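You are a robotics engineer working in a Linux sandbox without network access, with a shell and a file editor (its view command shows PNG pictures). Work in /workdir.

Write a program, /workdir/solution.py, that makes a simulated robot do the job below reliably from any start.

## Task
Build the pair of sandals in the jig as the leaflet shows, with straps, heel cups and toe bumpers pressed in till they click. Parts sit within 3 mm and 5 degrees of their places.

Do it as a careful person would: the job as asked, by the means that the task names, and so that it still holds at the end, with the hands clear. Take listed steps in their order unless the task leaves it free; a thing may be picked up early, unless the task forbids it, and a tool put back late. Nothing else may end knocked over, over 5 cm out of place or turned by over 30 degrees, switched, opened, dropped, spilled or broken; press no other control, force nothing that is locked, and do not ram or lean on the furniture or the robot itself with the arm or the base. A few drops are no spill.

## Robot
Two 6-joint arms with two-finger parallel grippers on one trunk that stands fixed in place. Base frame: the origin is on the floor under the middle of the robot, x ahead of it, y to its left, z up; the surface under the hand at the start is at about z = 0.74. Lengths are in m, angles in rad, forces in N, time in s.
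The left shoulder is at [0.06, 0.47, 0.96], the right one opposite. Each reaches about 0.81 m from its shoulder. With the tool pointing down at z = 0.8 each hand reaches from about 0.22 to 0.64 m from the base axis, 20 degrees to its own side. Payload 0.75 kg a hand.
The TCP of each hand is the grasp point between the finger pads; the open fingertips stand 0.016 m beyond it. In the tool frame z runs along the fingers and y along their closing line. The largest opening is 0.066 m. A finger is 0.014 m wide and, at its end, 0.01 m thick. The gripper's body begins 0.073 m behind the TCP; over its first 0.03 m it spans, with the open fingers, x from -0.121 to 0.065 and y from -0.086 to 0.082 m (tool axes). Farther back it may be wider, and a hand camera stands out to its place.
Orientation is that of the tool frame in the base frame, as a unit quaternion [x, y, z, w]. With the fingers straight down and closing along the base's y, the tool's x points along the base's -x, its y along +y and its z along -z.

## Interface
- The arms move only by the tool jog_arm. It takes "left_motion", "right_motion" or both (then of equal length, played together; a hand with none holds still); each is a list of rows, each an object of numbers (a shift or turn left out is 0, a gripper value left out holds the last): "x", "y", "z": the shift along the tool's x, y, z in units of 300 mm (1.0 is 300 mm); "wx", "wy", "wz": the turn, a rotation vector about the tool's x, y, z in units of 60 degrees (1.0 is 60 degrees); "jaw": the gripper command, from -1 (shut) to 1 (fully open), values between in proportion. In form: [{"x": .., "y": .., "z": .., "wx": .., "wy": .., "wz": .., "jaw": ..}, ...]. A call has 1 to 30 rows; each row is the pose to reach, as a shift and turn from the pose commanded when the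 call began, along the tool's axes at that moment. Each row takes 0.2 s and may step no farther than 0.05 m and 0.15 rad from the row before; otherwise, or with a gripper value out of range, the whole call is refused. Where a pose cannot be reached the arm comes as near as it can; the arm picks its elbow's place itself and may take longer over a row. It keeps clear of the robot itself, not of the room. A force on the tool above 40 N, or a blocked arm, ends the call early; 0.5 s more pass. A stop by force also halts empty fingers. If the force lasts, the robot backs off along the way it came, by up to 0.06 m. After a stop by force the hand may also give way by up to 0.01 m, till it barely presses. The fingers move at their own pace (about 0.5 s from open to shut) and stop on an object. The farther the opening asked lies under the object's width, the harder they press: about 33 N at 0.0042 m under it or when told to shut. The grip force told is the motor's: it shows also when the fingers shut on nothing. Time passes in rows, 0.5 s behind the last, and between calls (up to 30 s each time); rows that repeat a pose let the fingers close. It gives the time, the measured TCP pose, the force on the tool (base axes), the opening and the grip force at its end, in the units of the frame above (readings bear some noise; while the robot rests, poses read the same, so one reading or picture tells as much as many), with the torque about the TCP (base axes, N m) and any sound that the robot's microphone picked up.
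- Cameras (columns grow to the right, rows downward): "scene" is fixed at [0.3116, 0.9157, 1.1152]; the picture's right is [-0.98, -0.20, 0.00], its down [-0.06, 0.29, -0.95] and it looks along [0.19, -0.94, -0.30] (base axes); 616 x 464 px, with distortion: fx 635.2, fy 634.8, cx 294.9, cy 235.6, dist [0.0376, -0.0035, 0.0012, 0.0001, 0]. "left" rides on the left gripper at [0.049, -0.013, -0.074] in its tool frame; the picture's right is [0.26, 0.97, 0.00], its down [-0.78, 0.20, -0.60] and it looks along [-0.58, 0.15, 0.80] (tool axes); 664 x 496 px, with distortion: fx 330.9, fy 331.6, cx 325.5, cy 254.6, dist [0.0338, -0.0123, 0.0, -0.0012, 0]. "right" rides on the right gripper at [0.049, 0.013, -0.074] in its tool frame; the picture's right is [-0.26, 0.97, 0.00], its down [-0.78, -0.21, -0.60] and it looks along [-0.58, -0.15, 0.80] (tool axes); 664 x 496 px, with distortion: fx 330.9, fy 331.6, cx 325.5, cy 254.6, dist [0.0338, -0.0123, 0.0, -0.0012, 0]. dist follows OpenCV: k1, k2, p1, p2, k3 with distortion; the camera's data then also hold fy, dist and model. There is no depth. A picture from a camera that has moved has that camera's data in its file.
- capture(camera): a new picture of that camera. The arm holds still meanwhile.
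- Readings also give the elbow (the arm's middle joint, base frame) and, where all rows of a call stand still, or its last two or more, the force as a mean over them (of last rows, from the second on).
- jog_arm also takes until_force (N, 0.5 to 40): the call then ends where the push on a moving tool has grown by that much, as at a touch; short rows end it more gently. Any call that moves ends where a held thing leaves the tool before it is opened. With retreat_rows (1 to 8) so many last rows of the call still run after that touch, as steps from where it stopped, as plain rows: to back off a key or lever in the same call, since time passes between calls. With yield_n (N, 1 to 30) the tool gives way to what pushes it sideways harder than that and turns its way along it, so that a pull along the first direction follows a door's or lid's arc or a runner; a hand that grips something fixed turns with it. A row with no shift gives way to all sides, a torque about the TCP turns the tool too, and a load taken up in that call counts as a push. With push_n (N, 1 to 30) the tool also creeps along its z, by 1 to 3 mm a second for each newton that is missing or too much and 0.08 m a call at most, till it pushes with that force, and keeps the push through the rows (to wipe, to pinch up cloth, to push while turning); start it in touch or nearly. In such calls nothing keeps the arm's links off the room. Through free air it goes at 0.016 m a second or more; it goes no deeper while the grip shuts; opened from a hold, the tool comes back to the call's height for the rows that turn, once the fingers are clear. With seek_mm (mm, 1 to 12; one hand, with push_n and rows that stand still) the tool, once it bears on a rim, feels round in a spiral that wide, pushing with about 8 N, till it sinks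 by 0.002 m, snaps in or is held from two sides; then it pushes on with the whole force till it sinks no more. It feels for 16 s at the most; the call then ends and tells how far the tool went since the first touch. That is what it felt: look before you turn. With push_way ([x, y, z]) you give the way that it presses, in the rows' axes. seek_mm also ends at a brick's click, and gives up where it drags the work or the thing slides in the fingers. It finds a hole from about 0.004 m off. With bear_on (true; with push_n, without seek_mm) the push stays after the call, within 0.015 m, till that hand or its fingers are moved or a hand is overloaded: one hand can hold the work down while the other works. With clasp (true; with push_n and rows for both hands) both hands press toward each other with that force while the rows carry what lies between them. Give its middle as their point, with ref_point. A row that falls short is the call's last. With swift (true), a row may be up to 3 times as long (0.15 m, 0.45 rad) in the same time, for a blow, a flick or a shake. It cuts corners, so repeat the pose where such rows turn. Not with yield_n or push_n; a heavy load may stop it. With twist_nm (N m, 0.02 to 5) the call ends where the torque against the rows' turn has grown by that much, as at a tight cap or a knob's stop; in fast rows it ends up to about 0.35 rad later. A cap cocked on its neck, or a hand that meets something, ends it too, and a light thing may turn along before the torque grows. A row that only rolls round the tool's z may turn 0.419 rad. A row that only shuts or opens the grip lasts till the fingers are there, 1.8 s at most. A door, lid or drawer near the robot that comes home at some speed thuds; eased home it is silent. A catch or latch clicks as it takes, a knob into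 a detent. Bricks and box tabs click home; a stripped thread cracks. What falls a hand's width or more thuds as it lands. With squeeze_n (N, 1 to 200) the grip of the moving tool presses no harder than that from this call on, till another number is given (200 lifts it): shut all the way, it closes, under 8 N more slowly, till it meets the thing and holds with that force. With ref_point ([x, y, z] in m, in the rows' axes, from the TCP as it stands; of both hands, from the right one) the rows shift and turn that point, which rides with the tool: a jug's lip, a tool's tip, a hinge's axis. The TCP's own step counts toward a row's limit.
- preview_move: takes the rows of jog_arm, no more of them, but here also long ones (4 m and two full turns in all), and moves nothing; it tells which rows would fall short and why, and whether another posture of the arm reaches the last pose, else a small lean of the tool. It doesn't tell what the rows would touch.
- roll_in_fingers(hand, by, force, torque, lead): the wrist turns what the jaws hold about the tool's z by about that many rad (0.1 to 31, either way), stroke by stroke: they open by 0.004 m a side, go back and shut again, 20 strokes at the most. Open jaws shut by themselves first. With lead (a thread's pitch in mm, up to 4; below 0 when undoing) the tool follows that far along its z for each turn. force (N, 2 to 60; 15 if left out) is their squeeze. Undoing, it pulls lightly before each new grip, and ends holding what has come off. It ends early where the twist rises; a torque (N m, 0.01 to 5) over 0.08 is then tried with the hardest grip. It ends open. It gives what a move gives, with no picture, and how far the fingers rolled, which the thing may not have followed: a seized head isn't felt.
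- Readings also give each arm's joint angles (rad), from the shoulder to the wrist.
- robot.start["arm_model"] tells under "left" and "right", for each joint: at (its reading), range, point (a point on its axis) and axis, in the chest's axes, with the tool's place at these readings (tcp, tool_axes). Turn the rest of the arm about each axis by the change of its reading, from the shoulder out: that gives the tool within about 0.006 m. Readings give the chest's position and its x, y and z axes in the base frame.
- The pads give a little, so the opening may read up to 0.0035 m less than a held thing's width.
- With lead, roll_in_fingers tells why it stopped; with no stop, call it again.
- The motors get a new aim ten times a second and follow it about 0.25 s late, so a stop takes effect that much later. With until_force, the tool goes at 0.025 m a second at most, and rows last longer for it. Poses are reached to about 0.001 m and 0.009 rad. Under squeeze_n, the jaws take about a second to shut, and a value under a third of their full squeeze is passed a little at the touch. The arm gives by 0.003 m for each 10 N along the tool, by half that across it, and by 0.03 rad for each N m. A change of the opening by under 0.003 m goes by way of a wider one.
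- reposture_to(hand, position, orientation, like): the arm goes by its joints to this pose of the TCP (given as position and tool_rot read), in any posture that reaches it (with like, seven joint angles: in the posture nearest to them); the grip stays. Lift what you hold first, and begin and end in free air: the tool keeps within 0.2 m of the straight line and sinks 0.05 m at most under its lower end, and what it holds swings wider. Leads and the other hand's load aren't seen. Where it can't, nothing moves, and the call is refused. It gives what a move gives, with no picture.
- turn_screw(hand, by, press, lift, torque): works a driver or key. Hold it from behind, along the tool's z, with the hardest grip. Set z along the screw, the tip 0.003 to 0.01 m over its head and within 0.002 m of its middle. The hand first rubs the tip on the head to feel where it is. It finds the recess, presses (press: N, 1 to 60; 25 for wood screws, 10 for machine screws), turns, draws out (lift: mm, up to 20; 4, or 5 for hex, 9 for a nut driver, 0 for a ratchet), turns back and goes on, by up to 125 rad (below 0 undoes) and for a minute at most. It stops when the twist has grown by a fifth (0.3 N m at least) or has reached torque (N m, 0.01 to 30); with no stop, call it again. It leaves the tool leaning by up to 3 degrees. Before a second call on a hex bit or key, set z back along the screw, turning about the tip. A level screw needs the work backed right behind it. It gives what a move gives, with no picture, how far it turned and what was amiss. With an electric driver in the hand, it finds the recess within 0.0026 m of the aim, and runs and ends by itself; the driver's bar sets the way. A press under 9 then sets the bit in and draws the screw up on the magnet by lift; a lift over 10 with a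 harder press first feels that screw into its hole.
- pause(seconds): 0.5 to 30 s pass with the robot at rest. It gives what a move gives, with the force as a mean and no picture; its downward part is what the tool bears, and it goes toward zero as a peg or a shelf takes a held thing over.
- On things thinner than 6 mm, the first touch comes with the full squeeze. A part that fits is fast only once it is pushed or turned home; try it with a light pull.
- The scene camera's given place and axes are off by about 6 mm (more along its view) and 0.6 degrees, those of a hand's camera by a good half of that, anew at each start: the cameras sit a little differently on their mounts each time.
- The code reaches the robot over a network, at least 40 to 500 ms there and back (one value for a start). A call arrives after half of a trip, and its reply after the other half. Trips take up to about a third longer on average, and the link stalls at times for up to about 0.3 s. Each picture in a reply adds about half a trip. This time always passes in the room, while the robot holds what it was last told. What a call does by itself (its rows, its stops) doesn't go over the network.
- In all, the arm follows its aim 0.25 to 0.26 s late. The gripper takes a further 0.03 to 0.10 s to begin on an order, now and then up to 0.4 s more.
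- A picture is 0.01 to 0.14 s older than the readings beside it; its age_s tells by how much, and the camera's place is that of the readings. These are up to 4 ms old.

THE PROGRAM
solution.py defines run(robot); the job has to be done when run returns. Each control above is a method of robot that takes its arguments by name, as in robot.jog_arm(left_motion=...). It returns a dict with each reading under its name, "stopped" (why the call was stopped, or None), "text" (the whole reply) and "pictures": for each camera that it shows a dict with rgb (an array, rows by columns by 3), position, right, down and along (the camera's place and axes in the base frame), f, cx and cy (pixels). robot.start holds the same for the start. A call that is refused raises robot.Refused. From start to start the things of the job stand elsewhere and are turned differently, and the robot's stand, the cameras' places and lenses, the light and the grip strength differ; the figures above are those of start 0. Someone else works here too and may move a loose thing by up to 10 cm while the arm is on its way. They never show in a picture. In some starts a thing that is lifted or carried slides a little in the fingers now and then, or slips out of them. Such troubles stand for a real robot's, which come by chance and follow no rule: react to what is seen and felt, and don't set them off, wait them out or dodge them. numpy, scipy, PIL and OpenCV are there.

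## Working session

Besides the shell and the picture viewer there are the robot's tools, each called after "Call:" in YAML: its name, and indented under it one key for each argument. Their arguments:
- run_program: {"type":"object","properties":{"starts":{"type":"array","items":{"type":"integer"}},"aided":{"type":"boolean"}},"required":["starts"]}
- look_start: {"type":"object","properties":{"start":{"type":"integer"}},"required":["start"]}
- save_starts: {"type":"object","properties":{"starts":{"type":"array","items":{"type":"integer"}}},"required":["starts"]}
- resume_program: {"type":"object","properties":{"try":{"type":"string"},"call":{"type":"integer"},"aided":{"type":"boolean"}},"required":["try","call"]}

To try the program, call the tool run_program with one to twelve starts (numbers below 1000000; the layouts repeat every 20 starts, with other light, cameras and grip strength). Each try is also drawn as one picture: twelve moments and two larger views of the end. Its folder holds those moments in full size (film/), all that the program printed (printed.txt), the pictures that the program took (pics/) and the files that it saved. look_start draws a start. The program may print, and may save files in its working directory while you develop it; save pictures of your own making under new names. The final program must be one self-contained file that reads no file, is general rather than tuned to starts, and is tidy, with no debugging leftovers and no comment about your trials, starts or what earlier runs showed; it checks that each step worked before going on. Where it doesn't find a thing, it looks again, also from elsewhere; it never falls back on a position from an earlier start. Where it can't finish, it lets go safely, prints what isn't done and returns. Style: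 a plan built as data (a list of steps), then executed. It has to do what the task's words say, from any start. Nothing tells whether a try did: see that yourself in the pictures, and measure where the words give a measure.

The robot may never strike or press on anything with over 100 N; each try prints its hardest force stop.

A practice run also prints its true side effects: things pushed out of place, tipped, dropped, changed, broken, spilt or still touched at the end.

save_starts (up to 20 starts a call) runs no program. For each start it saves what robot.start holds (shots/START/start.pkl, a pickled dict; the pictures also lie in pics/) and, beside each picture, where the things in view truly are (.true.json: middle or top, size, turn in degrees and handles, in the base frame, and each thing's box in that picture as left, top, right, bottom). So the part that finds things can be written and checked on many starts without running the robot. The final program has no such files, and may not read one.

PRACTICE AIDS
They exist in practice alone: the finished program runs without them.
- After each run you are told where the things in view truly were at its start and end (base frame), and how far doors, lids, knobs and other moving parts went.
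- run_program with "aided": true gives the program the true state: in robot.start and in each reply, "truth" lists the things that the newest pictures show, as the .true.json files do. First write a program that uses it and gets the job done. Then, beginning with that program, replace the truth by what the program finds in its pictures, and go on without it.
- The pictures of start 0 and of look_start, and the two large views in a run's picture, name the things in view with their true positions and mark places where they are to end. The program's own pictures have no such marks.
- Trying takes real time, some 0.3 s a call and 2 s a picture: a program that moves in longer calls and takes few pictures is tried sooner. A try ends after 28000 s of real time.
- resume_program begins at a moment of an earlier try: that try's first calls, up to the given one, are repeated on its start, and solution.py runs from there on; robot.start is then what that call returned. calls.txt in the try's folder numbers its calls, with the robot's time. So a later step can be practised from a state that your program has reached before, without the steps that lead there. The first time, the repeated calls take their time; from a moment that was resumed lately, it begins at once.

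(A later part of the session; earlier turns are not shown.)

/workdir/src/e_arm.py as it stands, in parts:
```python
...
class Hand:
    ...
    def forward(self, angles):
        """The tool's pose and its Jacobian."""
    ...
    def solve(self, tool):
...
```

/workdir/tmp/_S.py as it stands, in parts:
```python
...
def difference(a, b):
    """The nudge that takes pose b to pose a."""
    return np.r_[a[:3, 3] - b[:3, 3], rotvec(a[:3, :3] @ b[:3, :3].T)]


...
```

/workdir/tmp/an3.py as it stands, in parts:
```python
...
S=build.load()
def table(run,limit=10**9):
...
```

Call:
run_program:
  starts: [0,1,2,3]
  aided: true

```text
start 0: the program ran to its end; ended at 809 s after 495 calls; force stops 0; side effects: none; picture: runs/011_start0/film.png
truly, at the start (base frame, m): left outsole middle [0.487, 0.14, 0.746], turned -4.0 degrees; left footbed middle [0.445, 0.25, 0.746], turned -10.0 degrees; heel cushion middle [0.517, 0.38, 0.75], turned 15.0 degrees; ball cushion middle [0.579, 0.366, 0.75], turned 7.0 degrees; shank middle [0.464, 0.372, 0.747], turned -29.0 degrees; right outsole middle [0.482, -0.233, 0.746], turned -4.0 degrees; right footbed middle [0.48, -0.358, 0.746], turned 10.0 degrees; heel cushion middle [0.343, -0.425, 0.75], turned 29.0 degrees; ball cushion middle [0.455, -0.483, 0.75], turned 1.0 degrees; shank middle [0.467, -0.441, 0.747], turned 24.0 degrees; heel cup middle [0.64, -0.007, 0.77], turned 0.0 degrees; toe bumper middle [0.64, 0.076, 0.762], turned 0.0 degrees; instep strap middle [0.64, 0.159, 0.777], turned 0.0 degrees; middle strap middle [0.64, 0.242, 0.772], turned 0.0 degrees; toe strap middle [0.64, 0.325, 0.768], turned 0.0 degrees; heel cup middle [0.64, -0.093, 0.77], turned 0.0 degrees
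truly, at the end (base frame, m): left outsole middle [0.464, 0.01, 0.751], turned 0.0 degrees; left footbed middle [0.464, 0.011, 0.763], turned 0.0 degrees; heel cushion middle [0.399, 0.013, 0.76], turned 35.0 degrees; ball cushion middle [0.5, 0.011, 0.76], turned 2.0 degrees; right outsole middle [0.464, -0.11, 0.751], turned 0.0 degrees; right footbed middle [0.464, -0.111, 0.763], turned 0.0 degrees; heel cushion middle [0.399, -0.113, 0.76], turned 16.0 degrees; ball cushion middle [0.5, -0.111, 0.76], turned -2.0 degrees; heel cup middle [0.378, 0.012, 0.777], turned 0.0 degrees; toe bumper middle [0.551, 0.006, 0.769], turned 1.0 degrees; instep strap middle [0.451, 0.013, 0.784], turned 0.0 degrees; middle strap middle [0.483, 0.012, 0.779], turned 0.0 degrees; toe strap middle [0.515, 0.009, 0.774], turned 0.0 degrees; heel cup middle [0.378, -0.112, 0.777], turned 0.0 degrees; toe bumper middle [0.551, -0.106, 0.769], turned 0.0 degrees; instep strap middle [0.451, -0.113, 0.784], turned 0.0 degrees
calls 495 pics 141 real 878 cpu 118

start 1: the program ran to its end; ended at 717 s after 458 calls; force stops 0; side effects: none; picture: runs/011_start1/film.png
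truly, at the start (base frame, m): left outsole middle [0.469, 0.135, 0.746], turned 1.0 degrees; left footbed middle [0.428, 0.257, 0.746], turned 8.0 degrees; heel cushion middle [0.356, 0.366, 0.75], turned 2.0 degrees; ball cushion middle [0.415, 0.388, 0.75], turned 22.0 degrees; shank middle [0.585, 0.354, 0.747], turned -19.0 degrees; right outsole middle [0.451, -0.249, 0.746], turned 2.0 degrees; right footbed middle [0.438, -0.359, 0.746], turned 10.0 degrees; heel cushion middle [0.386, -0.485, 0.75], turned -12.0 degrees; ball cushion middle [0.437, -0.47, 0.75], turned 3.0 degrees; shank middle [0.557, -0.475, 0.747], turned 11.0 degrees; heel cup middle [0.64, -0.007, 0.77], turned 0.0 degrees; toe bumper middle [0.64, 0.076, 0.762], turned 0.0 degrees; instep strap middle [0.64, 0.159, 0.777], turned 0.0 degrees; middle strap middle [0.64, 0.242, 0.772], turned 0.0 degrees; toe strap middle [0.64, 0.325, 0.768], turned 0.0 degrees; heel cup middle [0.64, -0.093, 0.77], turned 0.0 degrees
truly, at the end (base frame, m): left outsole middle [0.464, 0.01, 0.751], turned 0.0 degrees; left footbed middle [0.464, 0.011, 0.763], turned 0.0 degrees; heel cushion middle [0.399, 0.012, 0.76], turned 21.0 degrees; ball cushion middle [0.5, 0.011, 0.76], turned 1.0 degrees; right outsole middle [0.464, -0.111, 0.751], turned 0.0 degrees; right footbed middle [0.464, -0.111, 0.763], turned 0.0 degrees; heel cushion middle [0.399, -0.113, 0.76], turned -25.0 degrees; ball cushion middle [0.5, -0.111, 0.76], turned 0.0 degrees; heel cup middle [0.378, 0.012, 0.777], turned -1.0 degrees; toe bumper middle [0.551, 0.006, 0.769], turned 0.0 degrees; instep strap middle [0.451, 0.013, 0.784], turned 0.0 degrees; middle strap middle [0.483, 0.012, 0.779], turned 0.0 degrees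; toe strap middle [0.515, 0.009, 0.774], turned 1.0 degrees; heel cup middle [0.378, -0.112, 0.777], turned 0.0 degrees; toe bumper middle [0.551, -0.106, 0.769], turned 0.0 degrees; instep strap middle [0.451, -0.113, 0.784], turned 0.0 degrees
calls 458 pics 132 real 807 cpu 94

start 2: the program ran to its end; ended at 796 s after 514 calls; force stops 0; side effects: none; picture: runs/011_start2/film.png
truly, at the start (base frame, m): left outsole middle [0.439, 0.132, 0.746], turned -3.0 degrees; left footbed middle [0.439, 0.242, 0.746], turned 9.0 degrees; heel cushion middle [0.36, 0.371, 0.75], turned 4.0 degrees; ball cushion middle [0.477, 0.375, 0.75], turned -14.0 degrees; shank middle [0.573, 0.323, 0.747], turned 23.0 degrees; right outsole middle [0.46, -0.241, 0.746], turned -2.0 degrees; right footbed middle [0.455, -0.344, 0.746], turned -2.0 degrees; heel cushion middle [0.427, -0.468, 0.75], turned -11.0 degrees; ball cushion middle [0.479, -0.49, 0.75], turned 9.0 degrees; shank middle [0.562, -0.458, 0.747], turned -6.0 degrees; heel cup middle [0.64, -0.007, 0.77], turned 0.0 degrees; toe bumper middle [0.64, 0.076, 0.762], turned 0.0 degrees; instep strap middle [0.64, 0.159, 0.777], turned 0.0 degrees; middle strap middle [0.64, 0.242, 0.772], turned 0.0 degrees; toe strap middle [0.64, 0.325, 0.768], turned 0.0 degrees; heel cup middle [0.64, -0.093, 0.77], turned 0.0 degrees
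truly, at the end (base frame, m): left outsole middle [0.464, 0.01, 0.751], turned 0.0 degrees; left footbed middle [0.464, 0.011, 0.763], turned 0.0 degrees; heel cushion middle [0.399, 0.013, 0.76], turned 21.0 degrees; ball cushion middle [0.5, 0.011, 0.76], turned 1.0 degrees; right outsole middle [0.464, -0.111, 0.751], turned 0.0 degrees; right footbed middle [0.464, -0.111, 0.763], turned 0.0 degrees; heel cushion middle [0.399, -0.113, 0.76], turned -32.0 degrees; ball cushion middle [0.5, -0.111, 0.76], turned -1.0 degrees; heel cup middle [0.64, -0.007, 0.77], turned -1.0 degrees; toe bumper middle [0.551, 0.006, 0.769], turned 0.0 degrees; instep strap middle [0.451, 0.013, 0.784], turned 0.0 degrees; middle strap middle [0.483, 0.012, 0.779], turned 0.0 degrees; toe strap middle [0.515, 0.009, 0.774], turned 1.0 degrees; heel cup middle [0.378, -0.112, 0.777], turned 0.0 degrees; toe bumper middle [0.551, -0.106, 0.769], turned 0.0 degrees; instep strap middle [0.451, -0.113, 0.784], turned 0.0 degrees
calls 514 pics 142 real 852 cpu 111

start 3: the program ran to its end; ended at 715 s after 490 calls; force stops 0; side effects: none; picture: runs/011_start3/film.png
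truly, at the start (base frame, m): left outsole middle [0.492, 0.15, 0.746], turned -1.0 degrees; left footbed middle [0.443, 0.256, 0.746], turned 0.0 degrees; heel cushion middle [0.406, 0.362, 0.75], turned 16.0 degrees; ball cushion middle [0.451, 0.355, 0.75], turned 1.0 degrees; shank middle [0.5, 0.391, 0.747], turned 6.0 degrees; right outsole middle [0.437, -0.227, 0.746], turned 0.0 degrees; right footbed middle [0.434, -0.37, 0.746], turned -3.0 degrees; heel cushion middle [0.37, -0.441, 0.75], turned -4.0 degrees; ball cushion middle [0.415, -0.487, 0.75], turned 11.0 degrees; shank middle [0.529, -0.485, 0.747], turned -4.0 degrees; heel cup middle [0.64, -0.007, 0.77], turned 0.0 degrees; toe bumper middle [0.64, 0.076, 0.762], turned 0.0 degrees; instep strap middle [0.64, 0.159, 0.777], turned 0.0 degrees; middle strap middle [0.64, 0.242, 0.772], turned 0.0 degrees; toe strap middle [0.64, 0.325, 0.768], turned 0.0 degrees; heel cup middle [0.64, -0.093, 0.77], turned 0.0 degrees
truly, at the end (base frame, m): left outsole middle [0.464, 0.01, 0.751], turned 0.0 degrees; left footbed middle [0.464, 0.01, 0.763], turned 0.0 degrees; heel cushion middle [0.399, 0.012, 0.76], turned 31.0 degrees; ball cushion middle [0.5, 0.011, 0.76], turned 2.0 degrees; right outsole middle [0.464, -0.111, 0.751], turned 0.0 degrees; right footbed middle [0.464, -0.111, 0.763], turned 0.0 degrees; heel cushion middle [0.399, -0.113, 0.76], turned -23.0 degrees; ball cushion middle [0.5, -0.111, 0.76], turned -1.0 degrees; heel cup middle [0.64, -0.007, 0.77], turned 0.0 degrees; toe bumper middle [0.551, 0.006, 0.769], turned 0.0 degrees; instep strap middle [0.451, 0.013, 0.784], turned 1.0 degrees; middle strap middle [0.483, 0.012, 0.779], turned 1.0 degrees; toe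 strap middle [0.515, 0.009, 0.774], turned 1.0 degrees; heel cup middle [0.378, -0.112, 0.777], turned 1.0 degrees; toe bumper middle [0.551, -0.106, 0.769], turned 0.0 degrees; instep strap middle [0.451, -0.113, 0.785], turned 0.0 degrees
calls 490 pics 134 real 830 cpu 104
```

```bash
cd /workdir && ls runs/011_start0; for s in 0 1 2 3; do echo "== $s"; grep -E "placed|TROUBLE|!!|located|far off" runs/011_start$s/log.txt | cut -c1-130 | grep -v "placed.*\(outsole\|cushion\|shank\|footbed\)"; done
```

```text
calls.txt
film
film.png
log.txt
pics
printed.txt
rec.pkl
solution.py
== 0
[70] located right shank 0.84 [ 0.47740634 -0.43395036]
[74] located right shank 0.83 [ 0.47757203 -0.43365066]
[78] located right shank 0.87 [ 0.47749227 -0.43354727]
[84] located right shank 0.92 [ 0.47824057 -0.43328714]
[84] TROUBLE the right shank does not stay in view
[88] located right shank 0.96 [ 0.47719363 -0.43327792]
[92] located right shank 0.89 [ 0.47673994 -0.43341106]
[96] located right shank 0.92 [ 0.47696507 -0.43319007]
[100] located right shank 0.92 [ 0.47670541 -0.43323789]
[100] TROUBLE the right shank does not stay in view
[104] located right shank 0.9 [ 0.47689786 -0.43293921]
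[108] located right shank 0.91 [ 0.47684654 -0.43281304]
[112] located right shank 0.94 [ 0.4767416  -0.43275129]
   !! [272] None snap  [1.2, -1.1, -1.1] [-4.2, -6.8, 10.0]
[275] placed left heel cup [-0.1  0.4  1.1  0.2  0.1 -0.6] 0.96 ['snap']
   !! [289] None snap  [0.0, -0.8, -0.3] [-4.6, -3.5, 9.8]
[292] placed right heel cup [0.  0.  1.5 0.  0.  0.3] 0.9 ['snap']
   !! [312] None pop  [0.1, 0.0, 0.4] [0.3, 0.5, 1.5]
   !! [313] None snap  [0.4, -0.6, -0.8] [-0.8, -1.6, 7.1]
[316] placed right toe bumper [-0.2 -0.5  0.9  0.1  0.1 -0.2] 0.91 ['snap']
   !! [351] None snap  [-1.7, 2.1, 11.0] [-0.1, -1.0, -0.6]
[354] placed left toe bumper [-0.4 -0.1  1.1 -0.2  0.3 -0.1] 0.93 ['snap']
   !! [375] None snap  [-7.8, 8.7, 10.6] [0.2, -0.7, -0.9]
[378] placed left toe strap [ 0.3  0.1  0.9 -0.   1.8 -0.4] 0.79 ['snap']
   !! [390] None pop  [-4.9, 7.3, 0.8] [1.2, 0.1, 0.7]
   !! [410] None snap  [-3.8, 4.2, 7.6] [-0.3, 0.3, -0.8]
[413] placed left middle strap [ 0.4 -0.2  1.1 -0.1 -0.3 -0.1] 0.78 ['snap']
   !! [430] None snap  [-0.2, -0.9, 6.4] [-0.1, 1.0, 0.7]
[433] placed left instep strap [ 0.  -0.2  1.4 -0.1 -0.2 -0.1] 0.77 ['snap']
   !! [450] None snap  [0.6, -0.3, -0.7] [1.1, 0.7, 7.1]
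[453] placed right toe strap [ 0.6 -0.2  0.8  1.4  0.7  0.9] 0.8 ['snap']
   !! [470] None snap  [1.2, -0.1, -0.3] [-0.7, -1.5, 7.7]
[473] placed right middle strap [ 0.7  0.1  1.1  0.6 -0.4  0.1] 0.77 ['snap']
   !! [490] None snap  [0.6, -0.2, -0.8] [-4.1, -3.5, 8.8]
[493] placed right instep strap [ 0.7  0.   1.1  0.2 -0.5 -0. ] 0.76 ['snap']
== 1
[47] located right shank 0.94 [ 0.56190583 -0.47625657]
[267] far off
   !! [277] None snap  [2.9, -1.1, -0.4] [-4.0, -7.0, 11.1]
[280] placed left heel cup [ 0.2  0.1  1.2  0.1  0.5 -0.6] 0.93 ['snap']
   !! [296] None snap  [0.7, 0.1, -0.7] [-3.4, -4.7, 9.5]
[299] placed right heel cup [-0.5  0.1  1.5 -0.   0.1  0.4] 0.93 ['snap']
   !! [315] None snap  [0.0, -0.4, -0.8] [-4.6, -4.3, 10.4]
[318] placed right toe bumper [-0.3 -0.8  1.   0.  -0.1 -0.3] 0.92 ['snap']
   !! [339] None snap  [-9.9, 10.9, 9.9] [1.8, 0.6, -0.3]
[342] placed left toe bumper [-0.5  0.4  1.1 -0.1  0.2  0.3] 0.92 ['snap']
   !! [359] None snap  [-4.4, 6.9, 8.1] [0.9, 0.9, -0.1]
[362] placed left toe strap [ 0.5  0.2  1.  -0.4  1.8 -0.1] 0.82 ['snap']
   !! [378] None snap  [0.8, 2.0, 7.1] [0.1, -0.4, -0.5]
[381] placed left middle strap [ 0.5  0.1  0.9 -0.2 -0.1  0.3] 0.81 ['snap']
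   !! [396] None snap  [1.1, -2.1, 6.9] [0.4, 1.1, -0.7]
   !! [398] None pop  [0.4, 0.1, -3.0] [-0.1, 0.3, 0.0]
[399] placed left instep strap [ 0.4 -0.1  1.1 -0.1 -0.1  0.1] 0.77 ['snap', 'pop']
   !! [417] None snap  [1.3, -1.2, -0.7] [-3.5, -4.1, 7.0]
[420] placed right toe strap [ 0.8 -0.5  0.6  0.8  0.5  0.4] 0.79 ['snap']
   !! [437] None snap  [0.6, -0.6, -0.5] [1.3, 0.4, 6.9]
[440] placed right middle strap [ 0.6 -0.2  0.9  0.1 -0.1 -0.1] 0.79 ['snap']
   !! [454] None snap  [-0.3, 0.0, 0.0] [0.5, -0.5, 7.2]
[457] placed right instep strap [ 0.2 -0.   1.2  0.3 -0.1  0. ] 0.75 ['snap']
== 2
[58] located right shank 0.9 [ 0.54540603 -0.4676567 ]
[62] located right shank 0.9 [ 0.5451699  -0.46765929]
[66] located right shank 0.96 [ 0.54508863 -0.4675335 ]
[70] located right shank 0.92 [ 0.5448698  -0.46743855]
[70] TROUBLE the right shank does not stay in view
[74] located right shank 0.85 [ 0.54494818 -0.46737373]
[218] located right ball cushion 0.96 [ 0.46136149 -0.49725638]
[287] far off
[288] TROUBLE the fingers did not close on the left heel cup
   !! [289] None None REACH [1.7, -0.5, -0.7] [1.6, 2.6, -0.1]
[299] TROUBLE the left heel cup is nowhere to be seen
[307] TROUBLE the left heel cup is nowhere to be seen
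   !! [328] None snap  [1.4, -1.7, -0.3] [-3.1, -3.5, 8.0]
[331] placed right heel cup [-0.3  0.1  1.5  0.1  0.2  0.3] 0.92 ['snap']
   !! [352] None snap  [0.8, -0.8, 0.0] [-5.7, -5.0, 8.0]
[355] placed right toe bumper [-0.3 -0.4  1.1  0.   0.  -0.3] 0.9 ['snap']
   !! [376] None snap  [-5.2, 7.1, 7.8] [1.9, 0.9, 0.4]
[379] placed left toe bumper [-0.1 -0.2  1.3  0.   0.1 -0.1] 0.91 ['snap']
   !! [400] None snap  [0.1, -0.7, 4.4] [-0.9, -0.1, -0.5]
[403] placed left toe strap [ 0.5 -0.4  1.1 -0.9  1.4 -0.4] 0.81 ['snap']
   !! [423] None snap  [2.1, -0.3, 6.3] [-0.4, -0.5, -0.4]
[426] placed left middle strap [ 0.7 -0.4  0.9 -0.4 -0.2  0.1] 0.83 ['snap']
[431] far off
   !! [445] None snap  [2.9, -3.7, 5.6] [0.4, -0.3, -0.6]
[448] placed left instep strap [ 0.4 -0.6  1.2 -0.3 -0.1 -0.3] 0.75 ['snap']
   !! [468] None snap  [-0.9, 0.6, -0.2] [-1.7, -2.3, 8.4]
[471] placed right toe strap [ 0.5 -0.2  1.   0.9  0.4  0.4] 0.84 ['snap']
   !! [491] None snap  [0.6, 0.1, -0.4] [-1.4, -2.7, 6.5]
[494] placed right middle strap [ 0.7 -0.1  1.1  0.5 -0.1  0.2] 0.8 ['snap']
   !! [510] None snap  [-0.3, 0.4, 0.2] [0.4, 2.3, 5.1]
[513] placed right instep strap [ 0.5 -0.   1.4  0.1 -0.3  0.1] 0.76 ['snap']
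== 3
[61] located right shank 0.96 [ 0.53895583 -0.48057815]
   !! [250] stopped in row 3 (right hand): the held thing left the tool; the commanded pose is now the measured one None  [0.4, 0.
[250] TROUBLE the left heel cup slipped from the fingers
[261] TROUBLE the left heel cup is nowhere to be seen
[269] TROUBLE the left heel cup is nowhere to be seen
   !! [285] None snap  [2.2, -1.2, -0.4] [-0.3, 0.5, 8.5]
[288] placed right heel cup [-0.4  0.2  1.3  0.   0.3  0.6] 0.93 ['snap']
   !! [306] None snap  [0.9, 0.0, -0.4] [-2.7, -2.5, 7.5]
[309] placed right toe bumper [-0.5 -0.4  1.2 -0.  -0.1 -0.3] 0.91 ['snap']
   !! [327] None snap  [2.5, -2.6, 6.3] [0.8, 0.6, -0.3]
[330] placed left toe bumper [-0.4 -0.6  1.2 -0.2  0.5 -0.4] 0.92 ['snap']
   !! [352] None snap  [-2.8, 4.5, 4.6] [0.1, -0.1, -0.8]
[355] placed left toe strap [ 0.3 -0.5  1.2 -1.8  0.5 -0.9] 0.77 ['snap']
   !! [398] None snap  [-2.8, 5.1, 6.5] [0.3, 0.2, 0.1]
[401] placed left middle strap [ 0.5 -0.2  1.1 -0.6 -0.2  0.1] 0.79 ['snap']
   !! [418] None snap  [1.7, -2.5, 7.2] [0.4, -0.4, -0.2]
[421] placed left instep strap [ 0.7 -0.1  1.1 -0.  -0.3  0.2] 0.77 ['snap']
   !! [447] None snap  [1.4, -0.3, -1.0] [-0.1, 0.1, 10.3]
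[450] placed right toe strap [ 0.3 -0.   1.2  1.1  0.5  0.6] 0.83 ['snap']
   !! [467] None snap  [0.1, -0.5, 0.4] [0.5, -1.4, 7.2]
[470] placed right middle strap [0.4 0.2 1.2 0.5 0.  0.1] 0.81 ['snap']
   !! [486] None snap  [-0.1, -0.8, -0.4] [2.0, 1.6, 5.8]
   !! [488] None pop  [0.3, -0.3, 0.0] [-0.1, 0.8, -2.1]
[489] placed right instep strap [ 0.2 -0.1  2.9  0.2 -0.1  0.1] 0.77 ['snap', 'pop']
```

View /workdir/runs/011_start0/film.png

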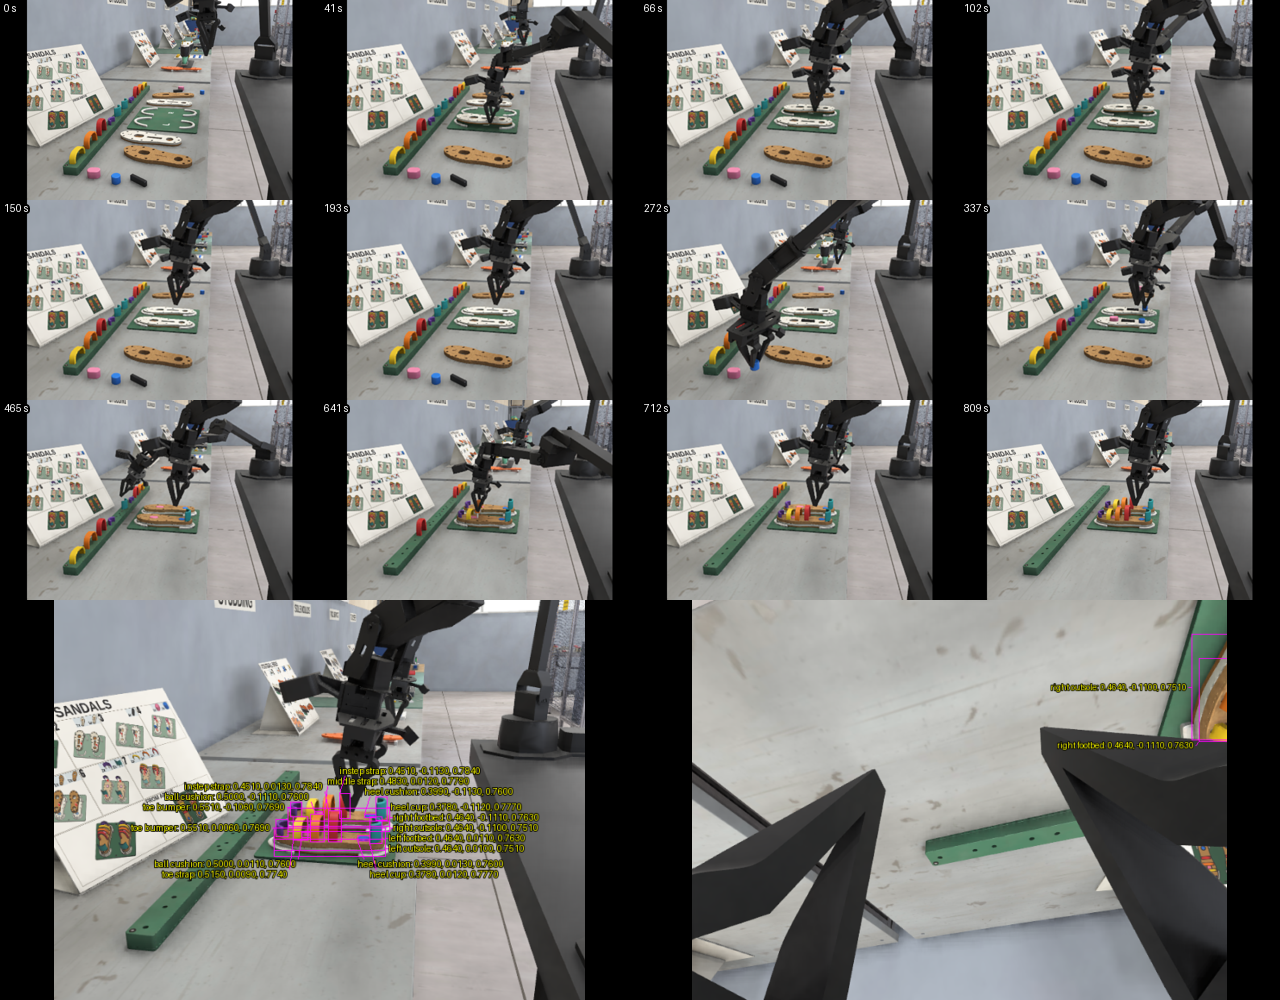

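```bash
cd /workdir && sh() { awk -v a=$2 -v b=$3 '{n=$0; sub(/^[ !]*\[/,"",n); n=n+0; if(n>=a&&n<=b) print}' runs/$1/log.txt | cut -c1-140; echo; }; sh 011_start0 302 316; sh 011_start0 379 413; sh 011_start2 280 289; sh 011_start3 242 250;  sh 011_start1 262 280
```

```text
[304]   try [-0.1  1.1 22.1  0.2 -0.  -0.1]
[305]   try [-1.1  1.5 18.4 -0.3  0.1 -0.1]
[306]   try [ 0.7 -1.5 23.8 -0.1 -0.   0.2]
[307]   try [ 1.  -0.3 22.1  0.2 -0.  -0.2]
[308] hover [ 1.6 -0.3 22.7  0.3 -0.1 -0.2] 0.82 6
[309]   try [-0.8 -1.7 19.5 -0.3  0.3  0. ]
[310]   try [-0.  -0.3 21.8  0.1  0.   0. ]
[311] hover [-0.1 -1.  21.1  0.1  0.3  0.1] 0.85 6
   !! [312] None pop  [0.1, 0.0, 0.4] [0.3, 0.5, 1.5]
[312] sink 13.03 1.5 [-0.6 -2.5  9.2 -0.5  0.4 -0. ] ['snap', 'pop']
   !! [313] None snap  [0.4, -0.6, -0.8] [-0.8, -1.6, 7.1]
[313] sink 0 5 [-0.6 -1.4 -0.4 -0.3  0.1  0.1] ['snap']
[314] opened ['snap']
[316] placed right toe bumper [-0.2 -0.5  0.9  0.1  0.1 -0.2] 0.91 ['snap']
[316] grasp left toe bumper left 38 tilt 37 skew 0

[381] seen 0.82 [-0.1  0.1  0.   0.  -0.  -0. ]
[382] reach [ 0.1  0.4 -0.9] [-0.1 -0.1  0.1]
[383] gap 0.0593 0.06
[384] held 0.7 [-0.9  0.1 -2.6  0.2  0.2  0.1]
[389]   try [-0.7  2.1  9.1  0.6  0.6 -0.1]
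   !! [390] None pop  [-4.9, 7.3, 0.8] [1.2, 0.1, 0.7]
[390]   try [-1.4  1.7 28.6  0.2  0.5 -0.1]
[391]   try [-1.8  1.  14.8  0.4  0.1  0.1]
[392]   try [-0.7 -3.5 25.4 -0.3 -0.2  0.1]
[393]   try [-0.6  2.1 21.2 -0.1  0.2  0.3]
[394] hover [-0.3  1.4 20.5 -0.   0.5  0.4] 0.72 7
[395]   try [ 0.8  1.5 20.8  0.2  0.1 -0.1]
[396]   try [ 0.7 -0.5 19.7 -0.2 -0.2  0. ]
[397] hover [ 1.4 -0.8 20.7 -0.2 -0.4  0.1] 0.7 7
[398]   try [-1.1  0.3 20.8  0.3  0.1 -0.1]
[399]   try [ 2.2 -1.4 27.  -0.5 -0.3  0.1]
[400]   try [ 0.6  1.6 21.6  0.4  0.2  0.2]
[401]   try [-1.8 -0.2 20.3  0.3 -0.1  0. ]
[402]   try [-0.4  2.2 18.5  0.3  0.3  0.1]
[403] hover [-0.9  1.6 18.6  0.2  0.4  0.1] 0.73 6
[404]   try [ 0.1 -1.2 24.9 -0.5 -0.3 -0.1]
[405]   try [ 2.2 -2.1 23.6 -0.2 -0.4 -0. ]
[406]   try [-0.8  0.6 18.1  0.2  0.2  0.2]
[407]   try [ 0.1  0.8 21.4  0.1  0.2 -0.1]
[408] hover [ 0.5  1.7 21.2  0.2  0.2  0. ] 0.72 8
[409] sink 13.03 1.5 [-1.4  1.   5.4  0.4  0.2 -0.1] ['snap', 'pop']
   !! [410] None snap  [-3.8, 4.2, 7.6] [-0.3, 0.3, -0.8]
[410] sink 0 5 [-0.1  0.6  0.4  0.1  0.1  0. ] ['snap']
[411] opened ['snap']
[413] placed left middle strap [ 0.4 -0.2  1.1 -0.1 -0.3 -0.1] 0.78 ['snap']
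[413] grasp left instep strap left 20 tilt 19 skew 0

[281] placed left footbed [-1.1  0.8 -0.3  0.1 -0.2 -0. ] 0.85 []
[281] grasp left heel cup right 103 tilt 55 skew 15
[284] seen 0.96 [-0.2 -0.   0.   0.  -0.   0.1]
[285] reach [ 2.5  2.3 13.8] [ 0.8 -1.2  0.1]
[286] reach [ 2.6  3.5 18.1] [ 1.  -0.9  0.1]
[287] reach [1.4 2.1 9.7] [ 0.9 -0.9  0.1]
[287] far off
[288] gap 0.0077 0.0451
[288] TROUBLE the fingers did not close on the left heel cup
   !! [289] None None REACH [1.7, -0.5, -0.7] [1.6, 2.6, -0.1]

[244] seen 0.96 [-0.2 -0.2  0.  -0.  -0.   0.1]
[245] reach [0.1 0.2 0.7] [ 0.3 -0.4 -0. ]
[246] gap 0.0424 0.0438
[247] held 0.3 [ 0.5  0.6  1.7  0.1 -0.6 -0.1]
   !! [250] stopped in row 3 (right hand): the held thing left the tool; the commanded pose is now the measured one None  [0.4, 0.4, 0.1] [-
[250] TROUBLE the left heel cup slipped from the fingers

[264] seen 0.89 [-0.3 -0.2  0.   0.  -0.   0.1]
[265] reach [-0.1  1.5  1.8] [ 0.4 -0.   0.3]
[266] reach [0.6 1.1 2.4] [ 0.4  0.  -0. ]
[267] reach [-2.  -2.2 -6.2] [-0.3  0.7 -0.2]
[267] far off
[268] gap 0.043 0.0438
[269] held 0.92 [-2.1 -1.8 -6.4 -0.6  0.4 -0. ]
[274]   try [-0.1 -0.2 19.9 -0.3 -0.1 -0.3]
[275] hover [ 0.3 -0.2 20.4 -0.4 -0.3 -0.4] 0.84 6
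[276] sink 13.03 1.5 [ 0.1 -2.4 10.  -0.3  0.  -0.2] []
   !! [277] None snap  [2.9, -1.1, -0.4] [-4.0, -7.0, 11.1]
[277] sink 0 5 [ 0.4 -0.7  1.4 -0.1 -0.4 -0.1] ['snap']
[278] opened ['snap']
[280] placed left heel cup [ 0.2  0.1  1.2  0.1  0.5 -0.6] 0.93 ['snap']
[280] grasp right heel cup right 38 tilt 37 skew 0
```

```bash
cd /workdir && export OMP_NUM_THREADS=1 && cat > tmp/an4.py <<'EOF'
from an3 import *
def band(h,q): 
    w=-h.forward(q)[1][2,1:5]
    return np.r_[0,w*np.array([.045,.022,.03,.06]),0], np.array([.0053,.026*max(w[0],.2),.03*max(w[1],.2),.0026,.003,.006])
def residuals(run,n,hi=10**9):
    D=table(run,hi); q=None; out=[]
    for d in D:
        if d['n']!=n: continue
        h=d['h']
        if q is not None and len(d['rows'])>1:
            p=q.copy(); edge=np.zeros(6)
            for r in d['rows'][1:]:
                c=h.solve(r); C,W=band(h,c); c=c+C; p2=np.clip(p,c-W,c+W); edge=np.where(p2!=p,np.sign(p2-p),edge*(abs(abs(p2-c)-W)<1e-3)); p=p2
            d['res']=d['q']-p; d['edge']=edge; out.append(d)
        q=d['q']
    return out
if __name__=='__main__':
  for d in residuals(sys.argv[1],sys.argv[2],int(sys.argv[4])):
    if d['i']>=int(sys.argv[3]):
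        f=lambda v:' '.join('%3.0f'%x for x in v)
        print(d['i'],'%2d'%(len(d['rows'])-1),'%.1f'%d['extra'],d['after'][0],''.join('.+-'[int(e)] for e in d['edge']),'cart',f(d['J']@d['res']*1000),'| err',f(S.difference(d['T'],d['cmd'])[:3]*1000),'| F',f(d['w'][:3]),'q2 %.2f'%d['q'][1])
EOF
cd tmp; python an4.py 011_start0 left 318 414
```

```text
318 12 0.7 j ++-++- cart  -0  -1   1  -4   2  -7 | err  -2   6 -17 | F  -4   3   1 q2 1.10
319  3 0.8 j ++.--+ cart   1  -1   0  -1  -3   3 | err  -2   7 -17 | F  -7   7   1 q2 1.16
321  4 1.5 c -++--+ cart  -1  -1  -3  -0  -1  -3 | err  -5  -2 -12 | F  -1   0   1 q2 1.19
322  3 1.0 j -...+. cart  -0  -1  -2  -3  -0  -4 | err  -5  -1 -14 | F   1  -4   4 q2 1.19
324  6 1.3 c --.++- cart   1   0   3  -2  -1   1 | err  -8   4 -37 | F   4  -4  -3 q2 1.15
325  2 0.8 j --.++- cart   0  -2   3  -6  -2  -4 | err  -9   1 -39 | F   0  -1  -2 q2 1.14
326  6 0.9 j +..-++ cart   2   1  -0  -4  -1   6 | err   1   7 -15 | F   1  -1   0 q2 1.07
328  5 1.7 c ++.--+ cart   0   1  -3  -1   4   1 | err   1   6 -13 | F  -2   4   1 q2 1.08
329  5 0.8 j ++.--+ cart   1   0  -1  -7   1  -2 | err   1   5 -12 | F   1   0   2 q2 1.08
331  5 1.8 c ++.--+ cart  -1   3  -5   7   7   4 | err   0   8 -14 | F  -4   7   1 q2 1.08
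332  5 0.8 j ++.--+ cart   1   0  -1  -1  -0  -1 | err   1   6 -11 | F   1  -1   1 q2 1.08
334  5 1.6 c +++--+ cart  -3   2  -6  10  10   6 | err  -2   6 -15 | F  -5   6   1 q2 1.09
335  5 0.9 j +++--+ cart  -1   0  -4   1   6   4 | err  -0   5 -12 | F  -4   6   1 q2 1.08
336  5 0.8 j ++.--+ cart   1  -0  -1  -2  -1   0 | err   1   5 -11 | F   0   0   1 q2 1.08
337  5 0.7 j +++--+ cart  -1   2  -6   3   6   3 | err  -0   6 -14 | F  -4   7   2 q2 1.08
339  5 2.0 c ++.--+ cart  -0  -1  -0  -8   2  -1 | err   0   4 -10 | F   0   1   2 q2 1.08
340  5 0.8 j ++.--+ cart  -0  -2  -1  -4  -2  -0 | err  -0   4 -11 | F   1   0   2 q2 1.08
341  5 0.7 j ++.--+ cart  -1   1  -5   2   6   0 | err  -0   6 -13 | F  -2   5   1 q2 1.08
343  3 1.7 c ++---+ cart   1  -3   7  -9  -9  -4 | err  -1   6 -10 | F  -6   9   5 q2 1.09
345  5 1.8 c ++.--+ cart  -2   1  -2  -0   1  -1 | err  -1   6 -13 | F   1  -1   2 q2 1.08
346  5 0.7 j ++.--+ cart  -0   1  -2  -0   1   1 | err   0   6 -11 | F  -2   2   2 q2 1.09
347  5 0.8 j ++.--+ cart   1   0   0  -4  -0   1 | err   1   5 -10 | F   2   0   2 q2 1.09
348  5 0.8 j ++.--+ cart   0   1  -1  -0  -1   4 | err   1   5 -10 | F  -2   0   1 q2 1.09
350  3 1.6 c ++..-+ cart  -0   1  -2   3   1  -0 | err  -0   6 -13 | F  -4   5   2 q2 1.11
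351  3 0.9 j ++---+ cart   3  -4  12  -9 -20  -4 | err   1   4  -4 | F  -2   2  11 q2 1.14
352  3 0.7 j .+++-+ cart  -1   1  -4   6   8  -3 | err  -1   5 -12 | F  -1   2   2 q2 1.14
353  4 0.8 j +-.++- cart   0  -1   4  -3  -0  -3 | err  -3  10 -35 | F  -0  -0  -1 q2 1.08
355  3 2.0 c +--++- cart   1  -2   5  -9  -1  -1 | err  -2   8 -35 | F  -0  -0  -2 q2 1.06
356 13 0.7 j --+--+ cart  -0   0   2  -3   0  -0 | err  -5  -1 -21 | F   3  -1  -3 q2 0.61
357  3 0.7 j +++-.+ cart  -1   3   1   2  -2   6 | err  -1   6  -5 | F   1   1   1 q2 0.64
359  5 1.5 c -+--++ cart   2   1   3  -2  -8   6 | err  -7  -1 -11 | F  -4  -0   2 q2 0.73
360  1 1.0 j -.+--+ cart   1   1   0   0   4   2 | err  -6  -1 -22 | F   4  -2  -3 q2 0.73
361  1 0.8 j +.+-++ cart   2   2   1   4   0   8 | err  -4   6 -22 | F   4  -1  -3 q2 0.73
362  3 0.9 j +.+-.+ cart   2   1   2  -3  -5   9 | err  -3   5 -20 | F   2   0  -0 q2 0.73
364  6 1.5 c .-++-- cart  -1  -1   1  -2   3  -4 | err  -5   3 -23 | F   4  -1  -4 q2 0.67
365  4 0.8 j +-.+-- cart  -0  -1   3  -0  -1  -6 | err  -7   5 -26 | F   1  -0  -3 q2 0.57
366 13 0.8 j ++-++- cart   1   1   1  -2  -2  -1 | err   0   8 -14 | F  -3   6   1 q2 0.89
368  7 1.8 c ++---+ cart   2  -0   1  -6   0  -1 | err   1   9 -14 | F  -3   6   2 q2 0.98
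369  5 0.8 j ++.--+ cart   2  -0   0  -2   1   0 | err   1   8 -13 | F  -2   5   2 q2 0.98
370  5 0.9 j ++.--+ cart   1  -1   2  -7  -3   1 | err   0   7 -12 | F  -2   2   2 q2 0.96
372  5 2.1 c ++---+ cart   1  -1   3 -11  -2  -1 | err  -0   8 -11 | F  -2   2   1 q2 0.96
374  3 1.9 c ++--++ cart   1  -0   2  -3  -7   4 | err  -1   7 -13 | F  -2   4   2 q2 1.00
375  3 0.8 j -+---+ cart   2  -5  13 -14 -19  -6 | err  -4  -1  -1 | F  -8   9  11 q2 1.02
376  3 1.1 j -+.+-+ cart   0  -2   5 -11  -9  -2 | err  -4  -0  -6 | F  -1   2   5 q2 1.03
377  4 0.8 j .-+++- cart  -0   1  -0   5  -0   1 | err  -5   2 -28 | F   3  -5  -2 q2 0.95
379  3 1.8 c --.++- cart  -0  -1   3  -2  -1  -6 | err  -6   1 -27 | F   3  -6  -3 q2 0.92
380 11 0.8 j -+-++- cart  -0   0  -1  -2   0  -4 | err  -6  -0 -14 | F  -8   2   0 q2 1.01
382  6 1.3 c +++--+ cart  -1   2  -3  -2  -0   3 | err  -2   6 -10 | F  -1   0   1 q2 1.08
383  3 1.0 j ++--+. cart   2   0   2  -3  -9   3 | err  -3   6 -11 | F  -7   4   1 q2 1.08
385  6 1.4 c +---+- cart   1   0   1   1  -1   0 | err  -7   8 -34 | F   1  -0  -2 q2 1.06
386  4 0.8 j +--++- cart   1  -0   1  -3  -6  -6 | err  -5   6 -33 | F   1  -0  -2 q2 1.00
387 11 0.8 j ++--++ cart   2   2  -0   3  -2   4 | err   1   6 -13 | F  -4   5  -0 q2 1.15
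389  7 1.9 c +++--+ cart   0   3 -15  14  11   1 | err   1   7 -22 | F   8  -9   0 q2 1.17
390  6 0.8 j +.+--+ cart   1   3  -3   8  11  -0 | err   1   7 -12 | F  -5   7   1 q2 1.14
391  5 0.8 j +++--+ cart  -0   4 -11  14   8   2 | err   1   7 -18 | F   4  -4   1 q2 1.15
392  6 0.8 j +.+--+ cart  -0  -0  -4   2   3   3 | err   0   3 -11 | F  -2   2   0 q2 1.16
393  5 0.9 j +++--+ cart  -1   3  -6   6  10   6 | err  -1   6 -13 | F  -5   7   0 q2 1.13
395  5 2.3 c ++.--+ cart  -0   3  -6   9   7   2 | err   0   7 -13 | F  -6   7   0 q2 1.13
396  5 0.8 j ++.--+ cart   0   2  -7   3   3   3 | err   1   6 -14 | F   1  -2   1 q2 1.13
398  5 2.0 c +..--+ cart  -2   3  -7  12   7   2 | err  -1   6 -14 | F  -6   7   1 q2 1.13
399  5 0.7 j +..--+ cart   1   1  -0  -2   1   4 | err   2   5  -8 | F   1   0   2 q2 1.13
400  4 0.8 j ++.--+ cart   1   3  -4  11   8   6 | err   1   7 -12 | F  -5   7   1 q2 1.14
401  5 0.8 j +++--+ cart  -2   2  -6  12   5   3 | err  -1   5 -13 | F  -6   7   0 q2 1.13
402  5 0.8 j +..--+ cart  -1   4  -8  12  10   5 | err  -0   8 -15 | F  -5   6   0 q2 1.13
404  5 1.9 c ++.--+ cart  -1   1  -2  -1   1   1 | err  -0   5  -9 | F   0  -0   1 q2 1.11
405  4 0.7 j +++--+ cart   1   1  -2   3  -1   3 | err   1   5  -9 | F   1  -0   0 q2 1.14
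406  5 0.8 j +++--+ cart  -1   2  -7  11   8   6 | err  -1   6 -14 | F  -6   7   1 q2 1.13
407  5 0.9 j ++.--+ cart  -0   2  -5   8   7   2 | err   0   6 -12 | F  -4   6   2 q2 1.13
409  3 2.0 c +++--+ cart  -1   2  -9  11   5   1 | err  -0   5 -16 | F   7  -5   0 q2 1.15
410  2 0.7 j -+++-+ cart   1  -1   6  -7  -6   1 | err  -3  -2  -1 | F  -4   4   8 q2 1.15
411  3 0.9 j -+++-. cart   0  -1   0  -7  -2  -3 | err  -3  -2  -6 | F   2  -5   8 q2 1.16
412  5 0.8 j ---++- cart   1  -2   4  -7  -5  -2 | err  -6   2 -31 | F   5  -6  -2 q2 1.11
```

```bash
cd /workdir && export OMP_NUM_THREADS=1 && grep -nE "^(SOCKETS|WALLS|ARCHES|SOLE_HEIGHT|PLATE|RACK|FINGER|POCKETS|INSERTS)|^           \"|^         \"|^          \"" solution.py | cut -c1-200 | head -30; grep -n "hole\|pegd\|clear\|rib" params.json | head -5 | cut -c1-600; cat mkexp.py build.py
```

```text
230:POCKETS = {"heel cushion": (-64.16, -0.21), "shank": (-15.2, 0.0), "ball cushion": (36.8, -2.59)}
231:INSERTS = {"heel cushion": (22, 22, 11), "shank": (48, 10, 1.0), "ball cushion": (32, 22, 10.32)}
232:SOCKETS = {"heel cup": [(-83.2, 17.4), (-83.2, -18.0), (-92.7, -0.3)],
233:           "toe bumper": [(84.4, 9.5), (84.4, -23.7), (93.3, -7.1)],
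234:           "instep strap": [(-13.2, 21.0), (-13.2, -21.0)],
235:           "middle strap": [(18.8, 26.2), (18.8, -28.0)],
236:           "toe strap": [(50.8, 23.1), (50.8, -31.0)]}
237:WALLS = {"heel cup": ([(7.88, 19.74), (-0.69, 13.11), (-4.22, 6.51), (-5.13, 0.0)], 5.96, 33.6),
238:         "toe bumper": ([(-5.53, 18.41), (1.32, 13.47), (5.12, 7.44), (6.58, 0.0)], 5.85, 17.78)}
239:ARCHES = {"instep strap": [(21.56, 0.0), (20.94, 14.57), (19.23, 27.65), (14.15, 39.18), (8.24, 43.54), (0.0, 44.42)],
240:          "middle strap": [(27.66, 0.0), (26.86, 12.52), (24.19, 22.93), (18.85, 30.06), (9.54, 34.1), (0.0, 34.81)],
241:          "toe strap": [(27.82, 0.0), (26.79, 9.86), (24.85, 15.96), (18.36, 22.42), (11.16, 24.77), (0.0, 25.48)]}
243:           "heel cup": "teal", "toe bumper": "purple", "instep strap": "red", "middle strap": "orange",
244:           "toe strap": "yellow"}
245:SOLE_HEIGHT, TREAD, PEG = 12.0, 5.0, 17.53
246:PLATE, NEST = (243.91, 235.91, 5.36), (-0.92, 62.24)
247:RACK = (840.7, 39.35, 22.79)
248:RACK_PLACES = dict(zip(SOCKETS, zip((-1.25, -0.38, 0, 0, 0), (43.09, 126.18, 209.24, 292.31, 375.65))))
360:FINGER = [(8.9, 0.47, 16.5), (-1.0, 0.02, 15.3), (19.2, 25.2, -37.0), (-26.1, 6.9, -55.0), (24.0, 5.0, -48.0), (24.0, 75.0, -48.0)]
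543:          "right": pose([0.049, 0.0125, -0.074], rot(np.array([-25.68, -33.41, 100.85]) * DEG))}
1059:         "footbed": [Hold((-26, 0, 7.5), 54, 0, 0)],
1060:         "shank": [Hold((0, 0, 12), 10, 0, 0), Hold((0, 0, 12), 48, 90, 25), Hold((0, 0, 12), 48, -90, 25)],
1061:         "heel cushion": [Hold((0, 0, 14), 22, 0, 0)],
1062:         "ball cushion": [Hold((0, 0, 14), 22, 0, 0), Hold((0, 0, 14), 32, 90, 25), Hold((0, 0, 14), 32, -90, 25)],
1063:         "heel cup": [cup_hold(skew) for skew in (0, 6, -6, 12, -12, 15, 18, 21, 24, 27, 30)],
1064:         "toe bumper": [Hold((-5.5, 0, 10), 44, skew, 3 * abs(skew)) for skew in (0, 6, -6, 12, -12)],
1065:         "instep strap": [Hold((0, 0, 14), 48, 0, 0)],
1066:         "middle strap": [Hold((0, 0, 10), 60, 0, 0)],
1067:         "toe strap": [Hold((0, 0, 9), 60, 0, 0)]}
1:{"sole": [[-100.8840860475977, -0.12158734729561219], [-97.96576131371778, 10.719324175699068], [-90.61113349144472, 18.903852270853044], [-79.81839993384081, 23.545680354283686], [-66.00313726121173, 25.538676592350214], [-50.02230758197201, 25.661897726459426], [-34.942428538440446, 25.506313647237125], [-19.921090436234234, 26.84843685169085], [-4.814911833234285, 29.281542397365005], [8.118289578196132, 31.80492834824059], [19.994299196563496, 33.00017770212558], [34.94894033705866, 32.04766109556793], [50.00404188852094, 30.168077017998534], [64.9700812636985, 25.49573728054918], [79.82
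import build,sys
src='import os\nfor _k in("OMP_NUM_THREADS","OPENBLAS_NUM_THREADS"): os.environ[_k]="1"\n'+build.source()+open(sys.argv[1]).read()+open('/workdir/dev.py').read()
open('/workdir/solution.py','w').write(src); compile(src,'solution.py','exec')
import glob,sys,types
sys.path.insert(0,'/workdir')
import params
def source(upto='z',P=None,nd=2):
    return params.fill(''.join(open(f).read() for f in sorted(glob.glob('/workdir/src/*.py')) if f.split('/')[-1][0]<=upto),P or params.P,nd)
def load(upto='z',P=None):
    m=types.ModuleType('S'); src=source(upto,P,6); open('/workdir/tmp/_S.py','w').write(src); exec(compile(src,'/workdir/tmp/_S.py','exec'),m.__dict__); return m
```

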